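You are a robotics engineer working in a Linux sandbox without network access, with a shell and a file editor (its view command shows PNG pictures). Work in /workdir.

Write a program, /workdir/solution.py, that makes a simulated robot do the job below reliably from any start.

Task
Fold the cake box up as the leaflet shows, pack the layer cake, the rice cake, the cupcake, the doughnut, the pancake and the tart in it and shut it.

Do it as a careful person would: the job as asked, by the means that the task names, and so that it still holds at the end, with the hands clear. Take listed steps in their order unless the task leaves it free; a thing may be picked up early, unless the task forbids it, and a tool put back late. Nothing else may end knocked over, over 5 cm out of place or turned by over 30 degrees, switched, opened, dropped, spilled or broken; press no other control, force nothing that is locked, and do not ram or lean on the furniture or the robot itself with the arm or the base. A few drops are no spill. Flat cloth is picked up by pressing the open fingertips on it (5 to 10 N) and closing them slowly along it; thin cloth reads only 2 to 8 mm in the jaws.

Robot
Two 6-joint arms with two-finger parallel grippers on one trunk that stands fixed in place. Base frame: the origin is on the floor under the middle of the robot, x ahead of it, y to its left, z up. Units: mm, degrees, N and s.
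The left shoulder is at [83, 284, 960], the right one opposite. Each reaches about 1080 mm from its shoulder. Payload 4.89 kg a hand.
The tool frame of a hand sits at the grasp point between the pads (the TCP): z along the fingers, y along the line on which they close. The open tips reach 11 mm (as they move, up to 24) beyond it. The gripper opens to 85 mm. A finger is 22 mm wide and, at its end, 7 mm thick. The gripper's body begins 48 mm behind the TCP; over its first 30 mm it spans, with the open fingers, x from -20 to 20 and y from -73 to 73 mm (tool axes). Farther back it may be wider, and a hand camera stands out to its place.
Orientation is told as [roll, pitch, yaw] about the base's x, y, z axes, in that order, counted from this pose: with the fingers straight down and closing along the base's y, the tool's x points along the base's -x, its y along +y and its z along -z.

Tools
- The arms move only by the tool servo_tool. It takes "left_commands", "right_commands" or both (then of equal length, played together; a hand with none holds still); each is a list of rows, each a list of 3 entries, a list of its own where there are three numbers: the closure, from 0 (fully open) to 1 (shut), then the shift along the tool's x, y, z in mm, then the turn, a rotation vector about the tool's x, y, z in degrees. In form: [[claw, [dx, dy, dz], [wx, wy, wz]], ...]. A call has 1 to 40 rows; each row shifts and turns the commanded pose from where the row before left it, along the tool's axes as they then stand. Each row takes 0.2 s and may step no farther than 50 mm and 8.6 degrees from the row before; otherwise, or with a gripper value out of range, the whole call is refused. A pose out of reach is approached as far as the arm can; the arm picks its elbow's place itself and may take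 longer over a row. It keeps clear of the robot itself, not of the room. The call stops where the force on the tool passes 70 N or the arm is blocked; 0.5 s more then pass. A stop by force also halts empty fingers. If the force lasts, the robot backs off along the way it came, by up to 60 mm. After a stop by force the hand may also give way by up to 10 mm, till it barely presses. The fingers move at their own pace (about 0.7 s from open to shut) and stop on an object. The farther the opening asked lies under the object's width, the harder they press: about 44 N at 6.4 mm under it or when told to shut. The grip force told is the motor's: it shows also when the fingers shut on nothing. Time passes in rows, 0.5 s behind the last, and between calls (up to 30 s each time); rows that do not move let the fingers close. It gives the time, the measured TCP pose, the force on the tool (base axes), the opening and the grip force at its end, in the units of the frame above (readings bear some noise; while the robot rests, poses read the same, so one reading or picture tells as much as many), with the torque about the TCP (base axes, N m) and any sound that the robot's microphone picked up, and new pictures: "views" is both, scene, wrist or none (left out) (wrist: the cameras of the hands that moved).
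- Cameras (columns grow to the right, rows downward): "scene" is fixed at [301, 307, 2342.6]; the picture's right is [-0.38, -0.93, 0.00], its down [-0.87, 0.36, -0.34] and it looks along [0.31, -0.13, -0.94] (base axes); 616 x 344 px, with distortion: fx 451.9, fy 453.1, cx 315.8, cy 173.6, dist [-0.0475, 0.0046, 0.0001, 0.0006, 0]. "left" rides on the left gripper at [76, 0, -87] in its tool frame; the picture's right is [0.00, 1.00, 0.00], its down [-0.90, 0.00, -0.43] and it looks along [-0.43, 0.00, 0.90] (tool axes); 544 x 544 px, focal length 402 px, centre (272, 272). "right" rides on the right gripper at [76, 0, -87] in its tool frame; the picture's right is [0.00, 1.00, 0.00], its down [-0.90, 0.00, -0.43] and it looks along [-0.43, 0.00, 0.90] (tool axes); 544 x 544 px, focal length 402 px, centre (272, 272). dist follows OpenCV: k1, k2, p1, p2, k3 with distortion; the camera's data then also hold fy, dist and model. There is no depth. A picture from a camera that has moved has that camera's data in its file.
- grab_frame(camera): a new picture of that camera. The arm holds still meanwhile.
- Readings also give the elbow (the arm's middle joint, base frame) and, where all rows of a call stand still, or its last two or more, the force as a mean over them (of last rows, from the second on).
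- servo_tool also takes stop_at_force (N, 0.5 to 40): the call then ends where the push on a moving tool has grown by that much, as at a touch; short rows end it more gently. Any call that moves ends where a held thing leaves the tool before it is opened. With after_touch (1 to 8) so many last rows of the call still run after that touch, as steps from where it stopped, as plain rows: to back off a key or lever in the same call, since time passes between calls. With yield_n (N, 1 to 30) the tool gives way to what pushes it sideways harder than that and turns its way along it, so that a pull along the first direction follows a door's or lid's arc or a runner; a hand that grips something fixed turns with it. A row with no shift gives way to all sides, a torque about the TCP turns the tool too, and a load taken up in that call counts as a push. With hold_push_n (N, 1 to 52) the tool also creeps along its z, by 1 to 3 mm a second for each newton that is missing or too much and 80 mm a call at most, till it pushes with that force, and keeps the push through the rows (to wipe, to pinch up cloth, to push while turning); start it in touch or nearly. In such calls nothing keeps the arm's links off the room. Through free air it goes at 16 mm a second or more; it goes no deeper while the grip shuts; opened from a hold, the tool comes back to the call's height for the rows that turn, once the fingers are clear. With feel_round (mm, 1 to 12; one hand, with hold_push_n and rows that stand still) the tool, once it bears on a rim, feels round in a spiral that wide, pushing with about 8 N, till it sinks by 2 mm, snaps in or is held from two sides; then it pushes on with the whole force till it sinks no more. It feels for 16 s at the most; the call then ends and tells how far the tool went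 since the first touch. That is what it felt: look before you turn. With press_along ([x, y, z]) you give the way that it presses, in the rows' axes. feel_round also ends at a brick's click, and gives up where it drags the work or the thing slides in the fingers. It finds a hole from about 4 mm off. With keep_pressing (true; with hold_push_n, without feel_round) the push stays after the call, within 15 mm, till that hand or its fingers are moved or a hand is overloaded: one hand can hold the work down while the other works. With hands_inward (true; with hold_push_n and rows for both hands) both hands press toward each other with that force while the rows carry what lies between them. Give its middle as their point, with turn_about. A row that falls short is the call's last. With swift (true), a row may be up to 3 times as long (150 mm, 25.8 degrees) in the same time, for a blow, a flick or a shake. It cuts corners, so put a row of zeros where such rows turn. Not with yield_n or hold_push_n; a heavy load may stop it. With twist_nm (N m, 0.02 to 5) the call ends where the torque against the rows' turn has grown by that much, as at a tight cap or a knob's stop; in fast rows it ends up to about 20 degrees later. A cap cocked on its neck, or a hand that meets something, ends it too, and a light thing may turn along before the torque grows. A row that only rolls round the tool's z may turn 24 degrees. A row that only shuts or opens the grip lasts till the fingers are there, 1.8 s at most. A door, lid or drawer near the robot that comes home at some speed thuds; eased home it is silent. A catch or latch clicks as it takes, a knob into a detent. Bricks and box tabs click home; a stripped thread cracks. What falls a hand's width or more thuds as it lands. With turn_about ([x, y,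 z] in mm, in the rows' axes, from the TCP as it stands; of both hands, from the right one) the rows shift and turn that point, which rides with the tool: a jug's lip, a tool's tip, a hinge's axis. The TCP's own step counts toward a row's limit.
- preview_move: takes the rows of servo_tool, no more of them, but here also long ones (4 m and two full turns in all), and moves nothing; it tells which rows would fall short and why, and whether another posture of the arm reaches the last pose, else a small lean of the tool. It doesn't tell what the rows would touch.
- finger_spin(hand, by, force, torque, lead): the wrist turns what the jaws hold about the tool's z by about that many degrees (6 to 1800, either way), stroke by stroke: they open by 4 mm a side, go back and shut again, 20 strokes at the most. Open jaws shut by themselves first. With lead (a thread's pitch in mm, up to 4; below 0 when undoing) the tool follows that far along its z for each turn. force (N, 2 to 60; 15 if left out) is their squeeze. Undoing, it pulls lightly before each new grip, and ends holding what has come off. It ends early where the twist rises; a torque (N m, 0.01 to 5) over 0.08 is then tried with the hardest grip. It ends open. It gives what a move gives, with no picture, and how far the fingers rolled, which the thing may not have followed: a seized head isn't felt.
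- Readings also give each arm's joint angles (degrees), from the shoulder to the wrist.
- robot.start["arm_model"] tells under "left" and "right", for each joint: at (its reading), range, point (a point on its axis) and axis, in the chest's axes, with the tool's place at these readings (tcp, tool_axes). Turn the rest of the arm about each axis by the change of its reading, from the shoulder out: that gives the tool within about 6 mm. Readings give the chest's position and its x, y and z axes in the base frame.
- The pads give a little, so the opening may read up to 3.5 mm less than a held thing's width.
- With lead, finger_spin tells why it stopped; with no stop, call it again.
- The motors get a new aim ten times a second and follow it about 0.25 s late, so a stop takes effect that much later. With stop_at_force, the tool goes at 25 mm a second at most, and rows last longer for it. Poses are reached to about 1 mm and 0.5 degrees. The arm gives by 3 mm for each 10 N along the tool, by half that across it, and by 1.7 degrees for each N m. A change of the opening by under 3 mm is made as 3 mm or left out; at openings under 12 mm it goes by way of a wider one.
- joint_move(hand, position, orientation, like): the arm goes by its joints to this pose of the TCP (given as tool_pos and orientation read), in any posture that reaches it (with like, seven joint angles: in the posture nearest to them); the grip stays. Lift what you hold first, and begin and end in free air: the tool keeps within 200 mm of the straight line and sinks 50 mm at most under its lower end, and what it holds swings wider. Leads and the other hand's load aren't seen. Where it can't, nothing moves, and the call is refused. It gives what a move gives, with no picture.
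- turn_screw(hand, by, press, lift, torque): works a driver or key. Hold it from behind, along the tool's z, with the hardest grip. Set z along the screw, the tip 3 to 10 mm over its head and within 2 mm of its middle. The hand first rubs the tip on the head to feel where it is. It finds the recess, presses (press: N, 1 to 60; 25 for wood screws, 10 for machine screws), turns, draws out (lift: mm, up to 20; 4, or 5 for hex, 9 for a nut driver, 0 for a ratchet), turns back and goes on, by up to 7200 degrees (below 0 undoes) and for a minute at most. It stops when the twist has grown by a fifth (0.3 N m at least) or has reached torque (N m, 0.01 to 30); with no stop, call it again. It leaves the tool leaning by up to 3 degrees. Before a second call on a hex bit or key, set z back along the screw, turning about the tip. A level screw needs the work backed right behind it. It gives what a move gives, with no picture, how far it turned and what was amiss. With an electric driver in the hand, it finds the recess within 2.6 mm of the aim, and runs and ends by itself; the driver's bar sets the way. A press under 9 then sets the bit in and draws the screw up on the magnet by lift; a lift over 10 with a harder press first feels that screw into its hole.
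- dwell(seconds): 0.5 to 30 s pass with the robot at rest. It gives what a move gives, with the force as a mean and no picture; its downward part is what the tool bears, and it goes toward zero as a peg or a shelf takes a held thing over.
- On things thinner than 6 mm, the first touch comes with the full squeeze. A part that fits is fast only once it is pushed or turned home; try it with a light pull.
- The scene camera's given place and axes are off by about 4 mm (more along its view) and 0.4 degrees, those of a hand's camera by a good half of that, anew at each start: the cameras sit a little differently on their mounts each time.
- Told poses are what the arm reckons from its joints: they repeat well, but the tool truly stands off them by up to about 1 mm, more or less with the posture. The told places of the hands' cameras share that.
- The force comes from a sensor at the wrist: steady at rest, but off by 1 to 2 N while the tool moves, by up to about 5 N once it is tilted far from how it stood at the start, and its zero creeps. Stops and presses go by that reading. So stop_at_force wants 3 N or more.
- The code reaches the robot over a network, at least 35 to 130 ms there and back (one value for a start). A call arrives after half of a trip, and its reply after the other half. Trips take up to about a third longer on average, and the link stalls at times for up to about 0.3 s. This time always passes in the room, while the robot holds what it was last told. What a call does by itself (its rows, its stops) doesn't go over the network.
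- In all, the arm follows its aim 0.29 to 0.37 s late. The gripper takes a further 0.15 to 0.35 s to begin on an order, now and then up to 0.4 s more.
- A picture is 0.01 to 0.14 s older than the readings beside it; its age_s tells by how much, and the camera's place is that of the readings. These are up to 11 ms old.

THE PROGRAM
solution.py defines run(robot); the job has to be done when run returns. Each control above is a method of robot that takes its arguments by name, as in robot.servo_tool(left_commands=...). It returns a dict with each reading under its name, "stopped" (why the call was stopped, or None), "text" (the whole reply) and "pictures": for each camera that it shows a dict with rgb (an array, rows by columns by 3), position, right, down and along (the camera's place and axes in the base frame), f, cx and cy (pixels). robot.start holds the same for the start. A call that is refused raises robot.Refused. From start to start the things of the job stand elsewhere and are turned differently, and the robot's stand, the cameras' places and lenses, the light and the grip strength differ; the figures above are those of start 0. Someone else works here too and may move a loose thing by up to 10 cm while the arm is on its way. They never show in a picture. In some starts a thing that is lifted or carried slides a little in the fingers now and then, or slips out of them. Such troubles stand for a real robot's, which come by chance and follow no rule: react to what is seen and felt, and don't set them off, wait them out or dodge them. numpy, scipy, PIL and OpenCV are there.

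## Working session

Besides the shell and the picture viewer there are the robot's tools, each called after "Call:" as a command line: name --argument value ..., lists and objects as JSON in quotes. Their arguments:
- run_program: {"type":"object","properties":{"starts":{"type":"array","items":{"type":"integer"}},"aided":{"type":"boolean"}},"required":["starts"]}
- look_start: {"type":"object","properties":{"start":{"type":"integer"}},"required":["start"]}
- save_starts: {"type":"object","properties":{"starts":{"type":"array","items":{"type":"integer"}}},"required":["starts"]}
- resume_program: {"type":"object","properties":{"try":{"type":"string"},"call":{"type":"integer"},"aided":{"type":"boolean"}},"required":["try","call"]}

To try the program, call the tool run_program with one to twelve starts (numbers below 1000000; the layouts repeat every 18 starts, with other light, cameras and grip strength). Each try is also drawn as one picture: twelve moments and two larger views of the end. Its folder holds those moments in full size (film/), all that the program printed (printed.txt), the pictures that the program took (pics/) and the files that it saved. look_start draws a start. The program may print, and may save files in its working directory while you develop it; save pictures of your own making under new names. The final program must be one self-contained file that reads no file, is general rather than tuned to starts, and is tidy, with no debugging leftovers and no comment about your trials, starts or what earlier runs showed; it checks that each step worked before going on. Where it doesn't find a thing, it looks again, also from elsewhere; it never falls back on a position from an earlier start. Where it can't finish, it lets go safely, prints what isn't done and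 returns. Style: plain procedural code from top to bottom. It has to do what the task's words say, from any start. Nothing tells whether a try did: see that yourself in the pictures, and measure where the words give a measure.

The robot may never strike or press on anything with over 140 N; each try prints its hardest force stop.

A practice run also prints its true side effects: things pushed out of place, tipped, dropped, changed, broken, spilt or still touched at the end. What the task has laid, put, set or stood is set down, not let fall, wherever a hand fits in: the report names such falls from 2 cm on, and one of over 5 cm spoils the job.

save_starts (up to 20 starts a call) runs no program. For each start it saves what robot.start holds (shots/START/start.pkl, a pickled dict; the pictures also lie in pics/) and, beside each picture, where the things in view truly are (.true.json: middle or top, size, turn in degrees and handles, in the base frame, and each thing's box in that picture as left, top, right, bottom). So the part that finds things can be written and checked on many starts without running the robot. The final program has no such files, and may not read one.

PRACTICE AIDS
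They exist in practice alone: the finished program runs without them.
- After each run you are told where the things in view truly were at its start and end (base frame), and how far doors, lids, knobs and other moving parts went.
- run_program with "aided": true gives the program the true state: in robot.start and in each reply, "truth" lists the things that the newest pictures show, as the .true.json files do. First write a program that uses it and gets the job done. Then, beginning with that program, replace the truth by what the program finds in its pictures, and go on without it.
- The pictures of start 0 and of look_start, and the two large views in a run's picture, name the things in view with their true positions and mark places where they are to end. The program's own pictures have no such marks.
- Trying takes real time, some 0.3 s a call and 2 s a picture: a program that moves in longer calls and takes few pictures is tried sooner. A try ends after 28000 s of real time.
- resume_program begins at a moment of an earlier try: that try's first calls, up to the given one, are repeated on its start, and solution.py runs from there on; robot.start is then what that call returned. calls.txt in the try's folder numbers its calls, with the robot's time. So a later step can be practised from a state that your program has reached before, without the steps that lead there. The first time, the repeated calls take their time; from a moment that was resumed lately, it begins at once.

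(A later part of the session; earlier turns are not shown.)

View /workdir/view_montage.png

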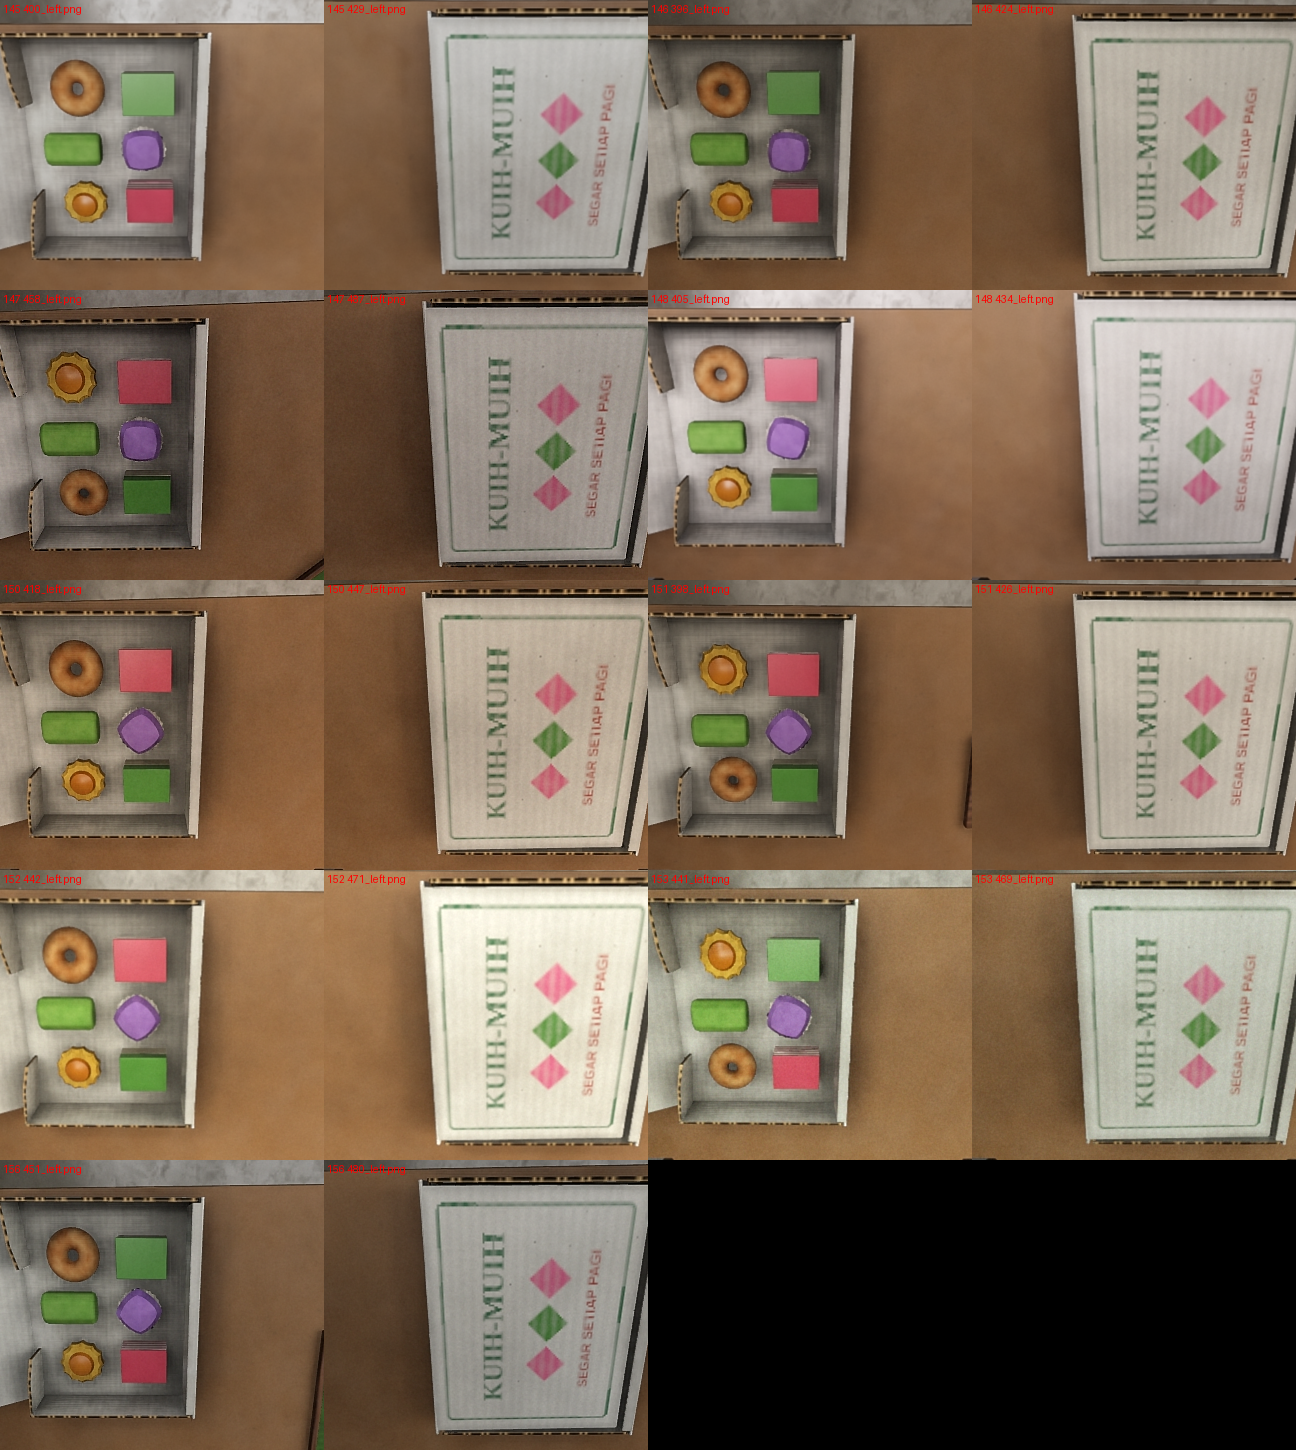

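```bash
cd /workdir; cat dev/montage.py; cat dev/strip.py
```

```text
import sys, glob, os
from PIL import Image, ImageDraw
run, starts = sys.argv[1], sys.argv[2:]
tiles = []
for s in starts:
    d = f'runs/{run}_start{s}'
    pics = sorted((p for p in glob.glob(d + '/pics/*.png') if 'scene' not in p), key=lambda p: int(os.path.basename(p).split('_')[0]))
    # last two = shut lid; the two before = locate('tray') before shutting
    row = []
    for p in (pics[-4], pics[-1]):
        im = Image.open(p).convert('RGB').crop((110, 40, 434, 330)).resize((324, 290))
        ImageDraw.Draw(im).text((3, 3), s + ' ' + os.path.basename(p), fill=(255, 0, 0))
        row.append(im)
    tiles.append(row)
n = len(tiles)
cols = 2
W = Image.new('RGB', (324 * 2 * cols, 290 * ((n + cols - 1) // cols)))
for i, row in enumerate(tiles):
    for j, im in enumerate(row):
        W.paste(im, (324 * (2 * (i % cols) + j), 290 * (i // cols)))
W.save('view_montage.png')
import sys, glob, os
from PIL import Image, ImageDraw
d, first = sys.argv[1], int(sys.argv[2])
last = int(sys.argv[3]) if len(sys.argv) > 3 else 10**6
pics = sorted((p for p in glob.glob(d + '/pics/*.png') if 'scene' not in p), key=lambda p: int(os.path.basename(p).split('_')[0]))
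pics = [p for p in pics if first <= int(os.path.basename(p).split('_')[0]) <= last]
cols, s = 10, 170
W = Image.new('RGB', (s * cols, s * ((len(pics) + cols - 1) // cols)))
for i, p in enumerate(pics):
    im = Image.open(p).convert('RGB').crop((62, 30, 482, 450)).resize((s, s))
    ImageDraw.Draw(im).text((3, 3), os.path.basename(p)[:-4], fill=(255, 255, 0))
    W.paste(im, (s * (i % cols), s * (i // cols)))
W.save(sys.argv[4] if len(sys.argv) > 4 else 'view_strip.png')
```

```bash
cd /workdir && ls runs/080_start147/pics | sort -n | tr '\n' ' ' && python3 dev/strip.py runs/080_start147 0 999 view_strip.png
```

```text
000_left.json 000_left.png 000_right.json 000_right.png 000_scene.json 000_scene.png 002_right.json 002_right.png 003_left.json 003_left.png 007_left.json 007_left.png 008_right.json 008_right.png 011_left.json 011_left.png 012_right.json 012_right.png 014_left.json 014_left.png 015_right.json 015_right.png 023_left.json 023_left.png 024_right.json 024_right.png 027_left.json 027_left.png 028_right.json 028_right.png 037_left.json 037_left.png 038_right.json 038_right.png 040_left.json 040_left.png 041_right.json 041_right.png 047_left.json 047_left.png 091_left.json 091_left.png 092_right.json 092_right.png 097_right.json 097_right.png 115_left.json 115_left.png 116_right.json 116_right.png 120_left.json 120_left.png 162_left.json 162_left.png 163_right.json 163_right.png 168_right.json 168_right.png 189_right.json 189_right.png 193_left.json 193_left.png 194_right.json 194_right.png 199_right.json 199_right.png 238_left.json 238_left.png 239_right.json 239_right.png 244_left.json 244_left.png 245_right.json 245_right.png 247_left.json 247_left.png 248_right.json 248_right.png 250_left.json 250_left.png 251_right.json 251_right.png 254_left.json 254_left.png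 255_right.json 255_right.png 257_left.json 257_left.png 258_right.json 258_right.png 261_left.json 261_left.png 263_left.json 263_left.png 279_left.json 279_left.png 281_left.json 281_left.png 282_right.json 282_right.png 286_right.json 286_right.png 288_right.json 288_right.png 301_right.json 301_right.png 303_left.json 303_left.png 304_right.json 304_right.png 307_left.json 307_left.png 309_left.json 309_left.png 333_left.json 333_left.png 335_left.json 335_left.png 336_right.json 336_right.png 339_right.json 339_right.png 341_right.json 341_right.png 357_right.json 357_right.png 359_left.json 359_left.png 360_right.json 360_right.png 364_left.json 364_left.png 366_left.json 366_left.png 382_left.json 382_left.png 384_left.json 384_left.png 385_right.json 385_right.png 389_left.json 389_left.png 391_left.json 391_left.png 420_left.json 420_left.png 422_left.json 422_left.png 423_right.json 423_right.png 426_right.json 426_right.png 428_right.json 428_right.png 453_right.json 453_right.png 455_left.json 455_left.png 456_right.json 456_right.png 458_left.json 458_left.png 459_right.json 459_right.png 485_left.json 485_left.png 487_left.json 487_left.png 
```

View /workdir/view_strip.png

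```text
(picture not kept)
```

```bash
cd /workdir && sed -n 1,420p solution.py
```

```text
"""Folds the cake box, packs the six cakes and shuts the lid.

All work is done in a frame that is mirrored in y where needed, so that the lid lies toward +y.
Hand 'F' works at the box's front end and hand 'L' at its lid end.  The box frame has its origin
on the table under the middle of the base, with y toward the lid.  Units are mm, degrees and N.
"""
import re

import cv2
import numpy as np
from scipy.ndimage import distance_transform_edt, map_coordinates
from scipy.optimize import least_squares
from scipy.spatial.transform import Rotation

X, Y, Z = np.eye(3)
DOWN = np.diag([-1.0, 1.0, -1.0])
END = {'F': -1, 'L': 1}
OPEN = 85.0
TABLE = 740.0  # height of the table top
HOVER = 160.0  # height of the fingertips while the camera looks at a cake, clear of the hand's shadow
CARRY = 78.0   # their height while they carry it
SQUASH = 1.6   # how much they squeeze it at first; a hard grip would leave a dent
CAMERA = np.array([76.0, 0, -87])

# The right half of the flat blank's outline, from the front end to the lid end.
OUTLINE = [(0, -183), (36, -183), (37, -186), (69, -186), (70, -183), (92.4, -183), (95, -139), (133.5, -139),
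           (143.5, -120), (143.5, -80), (144.8, -78), (144.8, 78), (143, 80), (143, 115), (133, 134.4), (96, 134.4),
           (111, 146), (123, 163), (132, 183), (132, 261.5), (92, 277), (87.6, 283), (75.8, 323), (0, 323)]

# Length, width and height of each cake, and how high above its foot the fingertips grip it.
CAKES = {'layer cake': (44, 34, 31, 12), 'rice cake': (44, 34, 31, 12), 'cupcake': (42, 42, 35, 8),
         'doughnut': (46.3, 46.3, 20, 2.5), 'pancake': (52, 30, 23, 2.5), 'tart': (44, 44, 22, 5)}
# The cakes' places in the box: the y of their outer ends, and their x.  The fingers need a lane between
# the two rows.  The long pancake goes between the back ears, where the open lid leaves room behind it.
BERTHS = [(('layer cake', 'rice cake'), -56, (-51, 51)), (('cupcake',), -50, (0,)),
          (('doughnut', 'tart'), 52, (-53, 53)), (('pancake',), 63, (0,))]
# The patch of its own colour that a cake shows from above: length, width, height and the width of its hole.
PATCHES = {'layer cake': (44, 34, 30, 0), 'rice cake': (44, 34, 30, 0), 'cupcake': (38, 38, 24, 0),
           'doughnut': (46, 46, 15, 14), 'pancake': (52, 29, 15, 0), 'tart': (44, 44, 15, 28)}
# Colours against the table's, in shade and in glare, on a log scale: red over green, blue over green, brightness.
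COLOURS = {'table': [(0.03, -0.03, -0.3), (-0.04, 0.05, 0.15)], 'card': [(-0.2, 0.25, -0.2), (-0.31, 0.38, 0.8)],
           'leaf': [(-0.68, -0.42, -0.3), (-0.52, -0.1, 0.12)], 'layer cake': [(0.82, 0.63, -0.75), (0.18, 0.48, 0.25)],
           'rice cake': [(-0.83, -0.52, 0), (-0.54, 0.02, 0.58)], 'cupcake': [(0.06, 0.92, -0.3), (0, 0.76, 0.22)],
           'doughnut': [(0.12, -0.2, -0.15), (0.03, -0.16, 0.28)], 'pancake': [(-0.64, -0.5, 0.15), (-0.54, -0.32, 0.6)],
           'tart': [(-0.03, -0.56, 0.1), (-0.15, -0.47, 0.48)]}

state = {'robot': None, 'side': 1, 'edge': 0.0, 'box': None, 'pinned': None, 'carrying': None, 'packed': [], 'heard': ''}
pose, aim, force, gap, asked, squeeze, table_colour, waiting = {}, {}, {}, {}, {}, {}, {}, {}
mount = {'left': np.zeros(6), 'right': np.zeros(6)}


class Stuck(Exception):
    """A step did not work, and trying again did not help."""


# ---------------------------------------------------------------- geometry

def sin(a):
    return np.sin(np.radians(a))


def cos(a):
    return np.cos(np.radians(a))


def turn(axis, angle):
    return Rotation.from_rotvec(np.asarray(axis, float) * angle, degrees=True).as_matrix()


def placed(points, box):
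    """Points of the box frame in the work frame."""
    return np.asarray(points, float) @ turn(Z, box[2]).T + [box[0], box[1], TABLE]


def in_box(point):
    return turn(Z, -state['box'][2]) @ (point - placed((0, 0, 0), state['box']))


def tip_length(opening):
    return np.interp(opening, [0, 10, 21, 32, 42.5, 53, 64.4, 75, 85.3],
                     [23.7, 24.1, 24.1, 23.5, 22.4, 20.5, 17.9, 14.8, 11.0])


def at(tip, axes, opening, box=None):
    """The waypoint that puts the middle of the fingertips at a point of the box frame."""
    box = state['box'] if box is None else box
    return placed(tip - axes[:, 2] * tip_length(opening), box), turn(Z, box[2]) @ axes, opening


def here(hand, shift=(0, 0, 0), opening=None):
    return aim[hand][0] + shift, aim[hand][1], asked[hand] if opening is None else opening


def leaning(hand, lean, spin=0, ahead=0):
    """Tool axes with the wrist leaning toward the hand's own end, and back toward the robot."""
    return turn(Y, -ahead) @ turn(X, -END[hand] * lean) @ turn(Z, -END[hand] * spin) @ DOWN


def lowest(axes):
    """From the middle of the shut fingertips to their lowest point."""
    return -np.sign(axes[2, 0].round(3)) * 11 * axes[:, 0] - np.sign(axes[2, 1].round(3)) * 7 * axes[:, 1]


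def tip_of(hand):
    point, axes = pose[hand]
    return in_box(point + axes[:, 2] * tip_length(asked[hand]))


def force_on(hand):
    return turn(Z, -state['box'][2]) @ force[hand]


def in_reach(hand, waypoint):
    point, axes, _ = waypoint
    return np.linalg.norm(point - 242 * axes[:, 2] - [60, END[hand] * 420, 960]) < 905


def first_in_reach(hand, waypoints):
    return next((waypoint for waypoint in waypoints if in_reach(hand, waypoint)), waypoints[-1])


# ---------------------------------------------------------------- moving

def arm(hand):
    return 'right' if (hand == 'F') == (state['side'] > 0) else 'left'


def note(reply):
    mirror = np.array([1.0, state['side'], 1.0])
    for hand in 'FL':
        name = arm(hand)
        if name + '_tool_pos' in reply:
            axes = Rotation.from_euler('xyz', reply[name + '_orientation'], degrees=True).as_matrix() @ DOWN
            pose[hand] = (mirror * reply[name + '_tool_pos'], mirror[:, None] * axes * mirror)
            force[hand] = mirror * reply[name + '_wrist_force']
            gap[hand] = reply[name + '_opening']
            squeeze[hand] = reply[name + '_gripper_force']
    if state['pinned'] and force[state['pinned'][0]][2] > 15:
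        hand, offset = state['pinned']
        state['box'] = np.append(pose[hand][0][:2] + offset, state['box'][2])
    state['heard'] += ' '.join(line for line in reply['text'].split('\n') if line.startswith('heard'))
    return reply


def take_stock(reply):
    note(reply)
    for hand in 'FL':
        aim[hand], asked[hand] = pose[hand], min(gap[hand], OPEN)


def wait(seconds):
    note(state['robot'].dwell(seconds=seconds))


def holding(hand, grip=0.2):
    """A light grip hardly stands out from the noise of the grip force, so readings are summed till the case is plain."""
    excess = squeeze[hand] - grip
    for reading in range(12):
        if not -0.8 < excess < 0.5:
            break
        wait(0.5)
        excess += squeeze[hand] - grip
    return excess > 0


def rows_of(start, waypoints, step):
    """Servo rows through the waypoints, each with the number of the waypoint it leads to."""
    (p0, a0), side, rows = start, state['side'], []
    for number, (p1, a1, opening) in enumerate(waypoints):
        w = Rotation.from_matrix(a0.T @ a1).as_rotvec(degrees=True)
        n = int(max(1, np.ceil(np.linalg.norm(p1 - p0) / step), np.ceil(np.linalg.norm(w) / 8)))
        for i in range(n):
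            shift = (a0 @ turn(w, i / n)).T @ (p1 - p0) / n
            closure = float(np.clip(1 - opening / 85.3, 0, 1))
            rows.append(([closure, (shift * [1, side, 1]).tolist(), (w / n * [side, 1, side]).tolist()], number))
        p0, a0 = p1, a1
    return rows


def move(ways, step=40, resumes=20, **options):
    """Leads each hand through its waypoints.  True if they got to the end."""
    rows = {hand: rows_of(aim[hand], way, step) for hand, way in ways.items()}
    count = max(map(len, rows.values()))
    for hand, way in ways.items():
        rows[hand] += [([rows[hand][-1][0][0], [0, 0, 0], [0, 0, 0]], len(way) - 1)] * (count - len(rows[hand]))
        asked[hand] = way[-1][2]
    for first in range(0, count, 40):
        commands = {arm(hand) + '_commands': [row for row, _ in rows[hand][first:first + 40]] for hand in ways}
        reply = note(state['robot'].servo_tool(**commands, views='none', **options))
        if reply['stopped'] or 'out of reach' in reply['text']:
            for hand in ways:
                aim[hand] = pose[hand]
            stop = re.search(r'stopped in row (\d+) \((\w+) hand\): (.*)', reply['text'])
            if not (stop and resumes and may_go_on(ways, *stop.groups()[1:])):
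                return False
            row = first + int(stop.group(1)) - 1
            return move({hand: way[rows[hand][row][1]:] for hand, way in ways.items()}, step, resumes - 1, **options)
    for hand, way in ways.items():
        aim[hand] = way[-1][:2]
        if 'hold_push_n' in options:
            aim[hand] = (pose[hand][0] - force[hand] / 2.7, aim[hand][1])
        elif np.linalg.norm(force[hand]) < 2 and np.linalg.norm(aim[hand][0] - pose[hand][0]) > 1.5:
            aim[hand] = pose[hand]
    return True


def may_go_on(hands, stopped_arm, reason):
    """After a stop: a cake may only have stirred in the fingers, or a jolt may have eased the hand that pins the box."""
    if 'left the tool' in reason:
        return not state['carrying'] or holding(state['carrying'])
    holder = state['pinned'] and state['pinned'][0]
    if not holder or holder in hands or arm(holder) != stopped_arm:
        return False
    spot, aim[holder] = here(holder), pose[holder]
    return bear_down(holder, spot)


def go(hand, *waypoints, step=40):
    """A move that has to get through."""
    if not move({hand: waypoints}, step):
        raise Stuck('the %s hand was held up on its way' % arm(hand))


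def touch(hand, waypoint, step=3, push=4):
    """Creeps toward the waypoint.  True if the hand met something."""
    return not move({hand: [waypoint]}, step, stop_at_force=push)


def bear_down(hand, waypoint):
    """Feels for the card at the waypoint and presses it onto the table.  The press lasts while the other hand works."""
    touch(hand, waypoint, step=5)
    if tip_of(hand)[2] > 16:
        return False
    down = (aim[hand][1].T @ -Z * [1, state['side'], 1]).tolist()
    move({hand: [here(hand)] * 6}, hold_push_n=40, keep_pressing=True, press_along=down)
    return force[hand][2] > 25


# ---------------------------------------------------------------- seeing

def look(hand):
    """A picture of the hand's camera, with the camera's place and axes in the work frame."""
    name = arm(hand)
    return as_view(note(state['robot'].grab_frame(camera=name))['pictures'][name], name, gap[hand])


def as_view(picture, name, opening):
    mirror = np.array([1.0, state['side'], 1.0])
    rows, columns = np.indices(picture['rgb'].shape[:2])
    fingers = (rows > picture['cy'] + 44) & (np.abs(columns - picture['cx']) > 1.5 * opening - 15)
    return {'arm': name, 'rgb': cv2.GaussianBlur(picture['rgb'].astype(np.float32), (0, 0), 0.7),
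            'clear': (~fingers).astype(np.float32), 'position': mirror * picture['position'], 'f': picture['f'],
            'axes': mirror[:, None] * np.column_stack([picture[k] for k in ('right', 'down', 'along')]),
            'centre': np.array([picture['cx'], picture['cy']]) - 0.5}


def camera_of(view, error=None):
    """The camera's place and axes, corrected for how it sits on its mount."""
    error = mount[view['arm']] if error is None else error
    return view['position'] + view['axes'] @ error[:3], view['axes'] @ turn(error[3:], 1)


def pixels_of(view, points):
    position, axes = camera_of(view)
    local = (points - position) @ axes
    return view['centre'] + view['f'] * local[..., :2] / np.maximum(local[..., 2:], 1)


def points_of(view, pixels, height, error=None):
    """Where the rays through the pixels come down to the height."""
    position, axes = camera_of(view, error)
    rays = np.concatenate([(pixels - view['centre']) / view['f'], np.ones_like(pixels[..., :1])], -1) @ axes.T
    return position + rays * ((height - position[2]) / rays[..., 2])[..., None]


def colours_at(view, points):
    """The colours at a grid of points, and which of the points are in sight."""
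    pixels = pixels_of(view, points).astype(np.float32)
    return (cv2.remap(view['rgb'], pixels, None, cv2.INTER_LINEAR),
            cv2.remap(view['clear'], pixels, None, cv2.INTER_LINEAR) > 0.99)


def grid(xs, ys, height):
    x, y = np.meshgrid(xs, ys, indexing='ij')
    return np.stack([x, y, np.full_like(x, height)], -1)


def whole(half):
    return half + [(-x, y) for x, y in half[::-1]]


def edges_along(corners, height=3.0):
    """Points and outward normals along a line of corners that runs anticlockwise round the card."""
    points, normals = [], []
    for a, b in zip(np.array(corners[:-1], float), np.array(corners[1:], float)):
        length = np.linalg.norm(b - a)
        for distance in np.arange(5, length - 4.9, 4):
            points.append([*(a + (b - a) * distance / length), height])
            normals.append([(b - a)[1] / length, (a - b)[0] / length, 0])
    return np.array(points), np.array(normals)


def find_edges(view, edges, box, width):
    """Searches across the expected edges for the step from white card to what lies beside it."""
    points, normals = edges
    offsets = np.arange(-width - 2, width + 2.1, 0.5)
    lines = placed(points[:, None] + offsets[:, None] * normals[:, None], box)
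    colours, clear = colours_at(view, lines)
    blue = colours[..., 2]
    drop = (blue[:, :-6] - blue[:, 6:]) / (blue[:, :-6] + 20)
    slope = np.maximum(blue[:, :-1] - blue[:, 1:], 0) ** 2 + 1e-6
    near = np.abs(np.arange(slope.shape[1]) - (drop.argmax(1)[:, None] + 2.5)) <= 4
    found = (slope * near * (offsets[:-1] + 0.25)).sum(1) / (slope * near).sum(1)
    good = clear.all(1) & (drop.max(1) > 0.2)
    return good, pixels_of(view, placed(points + found[:, None] * normals, box))[good], clear.all(1)


def fit_box(views, edges, box, widths=(10, 5, 3), calibrate=False):
    """Fits the box's place, and the cameras' mounts if asked, to the edges.  Also gives the share that fits."""
    points, normals = edges
    arms = sorted({view['arm'] for view in views}) if calibrate else []
    values = np.concatenate([box, *[mount[name] for name in arms]])
    stiffness = np.concatenate([[0.05] * 3, *[[0.5] * 3 + [4] * 3 for _ in arms]])
    usual = np.concatenate([box, np.zeros(6 * len(arms))])

    def misses(values):
        errors, parts = dict(zip(arms, values[3:].reshape(-1, 6))), []
        for view, (good, pixels, _) in zip(views, found):
            expected = placed(points[good], values[:3])
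            seen = points_of(view, pixels, expected[:, 2], errors.get(view['arm']))
            parts.append(((seen - expected) * (normals[good] @ turn(Z, values[2]).T)).sum(1))
        return np.concatenate(parts)

    for width in widths:
        found = [find_edges(view, edges, values[:3], width) for view in views]
        for scale in (width, width / 3, width / 6):
            weights = 1 / np.hypot(1, misses(values) / scale) ** 2
            values = least_squares(lambda v: np.append(weights * misses(v), stiffness * (v - usual)),
                                   values, x_scale='jac').x
        mount.update(zip(arms, values[3:].reshape(-1, 6)))
    in_sight = max(sum(clear.sum() for _, _, clear in found), 0.75 * len(points) if len(views) > 1 else 40)
    return values[:3], (np.abs(misses(values)) < 1.2).sum() / in_sight


def spot_box(views, stage, yaws):
    """The rough place of the box, by matching its shape from above against what is white on the table."""
    tray = [(0, -83), (98, -83), (98, 80)]
    lid = [corner for corner in OUTLINE if corner[1] > 140]
    half = {'flat': OUTLINE, 'walled': [(0, -183), (96, -183), (98, 80)] + lid, 'lid': tray + lid, 'locked': tray + lid,
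            'tray': tray + [(94, 250), (0, 250)]}[stage]
    xs, ys = np.arange(400, 1200, 4.0), np.arange(-700, 700, 4.0)
    ground = grid(xs, ys, TABLE)
    white, seen = np.zeros(ground.shape[:2], np.float32), np.zeros(ground.shape[:2], np.float32)
    for view in views:
        colours, clear = colours_at(view, ground)
        red, blue = colours[..., 0], colours[..., 2]
        low, high = np.percentile(blue[clear & (red > np.median(red[clear]))], [10, 97])
        white += clear * np.clip(6 * ((blue - low) / (high - low) - 0.55), -1, 1)
        seen += clear
    white *= (xs[:, None] > state['edge']) / np.maximum(seen, 1)
    best = (-np.inf, None)
    for yaw in yaws:
        shape = np.zeros((181, 181), np.uint8)
        corners = np.array(whole(half)) @ turn(Z, yaw)[:2, :2].T / 4 + 90
        cv2.fillPoly(shape, [(corners[:, ::-1] * 16).round().astype(np.int32)], 1, shift=4)
        inner = cv2.erode(shape, np.ones((9, 9)))
        template = 2.0 * shape - cv2.dilate(shape, np.ones((9, 9))) - 0.7 * inner
        score = cv2.filter2D(white, -1, template.astype(np.float32), borderType=cv2.BORDER_CONSTANT)
        i, j = np.unravel_index(score.argmax(), score.shape)
        if score[i, j] > best[0]:
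            best = (score[i, j], np.array([xs[i], ys[j], yaw]))
    return best[1]


def edges_of(stage):
    """The edges of the box that stand out against the table at a stage of the folding."""
    flat = edges_along(whole(OUTLINE))
    if stage == 'flat':
        return flat
    rim = [edges_along([(97, -75), (97, 75)], 49.7), edges_along([(-95.3, 75), (-95.3, -75)], 49.7),
           edges_along([(-90, -83.5), (90, -83.5)], 51)]
    front, lid = ([part[keep] for part in flat] for keep in (flat[0][:, 1] < -141, flat[0][:, 1] > 150))
    parts = {'walled': [front, lid], 'lid': [lid], 'locked': [lid, rim[2]], 'tray': rim}[stage]
    return np.vstack([part[0] for part in parts]), np.vstack([part[1] for part in parts])


def viewpoint(hand, y, height, spin=0):
    """The waypoint from which the camera has a spot on the box's middle line in the middle of its clear field."""
    axes, box = turn(Z, spin) @ DOWN, state['box']
    offset = height * (Z + 0.235 * axes[:, 0]) - axes @ CAMERA
    tilts = [turn(Y, -ahead) for ahead in (0, 4, 8, 12, 16)]
    return first_in_reach(hand, [(placed(y * Y + tilt @ offset, box), turn(Z, box[2]) @ tilt @ axes, OPEN)
                                 for tilt in tilts])


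def look_over_box(stage, height=390, spin=0):
    ends = {'F': -50 if stage == 'tray' else -90, 'L': 210}
    move({hand: [viewpoint(hand, ends[hand], height, spin)] * 2 for hand in 'FL'})
    return [look(hand) for hand in 'FL']


def locate(stage):
    """Measures where the box is, searching the whole table if it is not where it was."""
    edges, last = edges_of(stage), state['box']
    shift = lambda box: np.abs(box - state['box']).max()
    for height in (390, 450, 350, 500, 420):
        views = look_over_box(stage, height)
        fits = [fit_box(views, edges, state['box'])]
        if fits[0][1] < 0.8:
            rough = spot_box(views, stage, range(-45, 46, 3))
            fits += [fit_box(views, edges, start + [0, y, 0], (14, 6, 3))
                     for start in (fits[0][0], rough) for y in (-20, 0, 20)]
        box, share = max(fits, key=lambda fit: fit[1] - 0.1 * (shift(fit[0]) > 30))
        settled = share >= 0.5 and shift(box) < 30
        state['box'] = box if share >= 0.5 else last
        if settled:
            return dict(zip('FL', views))
    raise Stuck('the box was not found')
```

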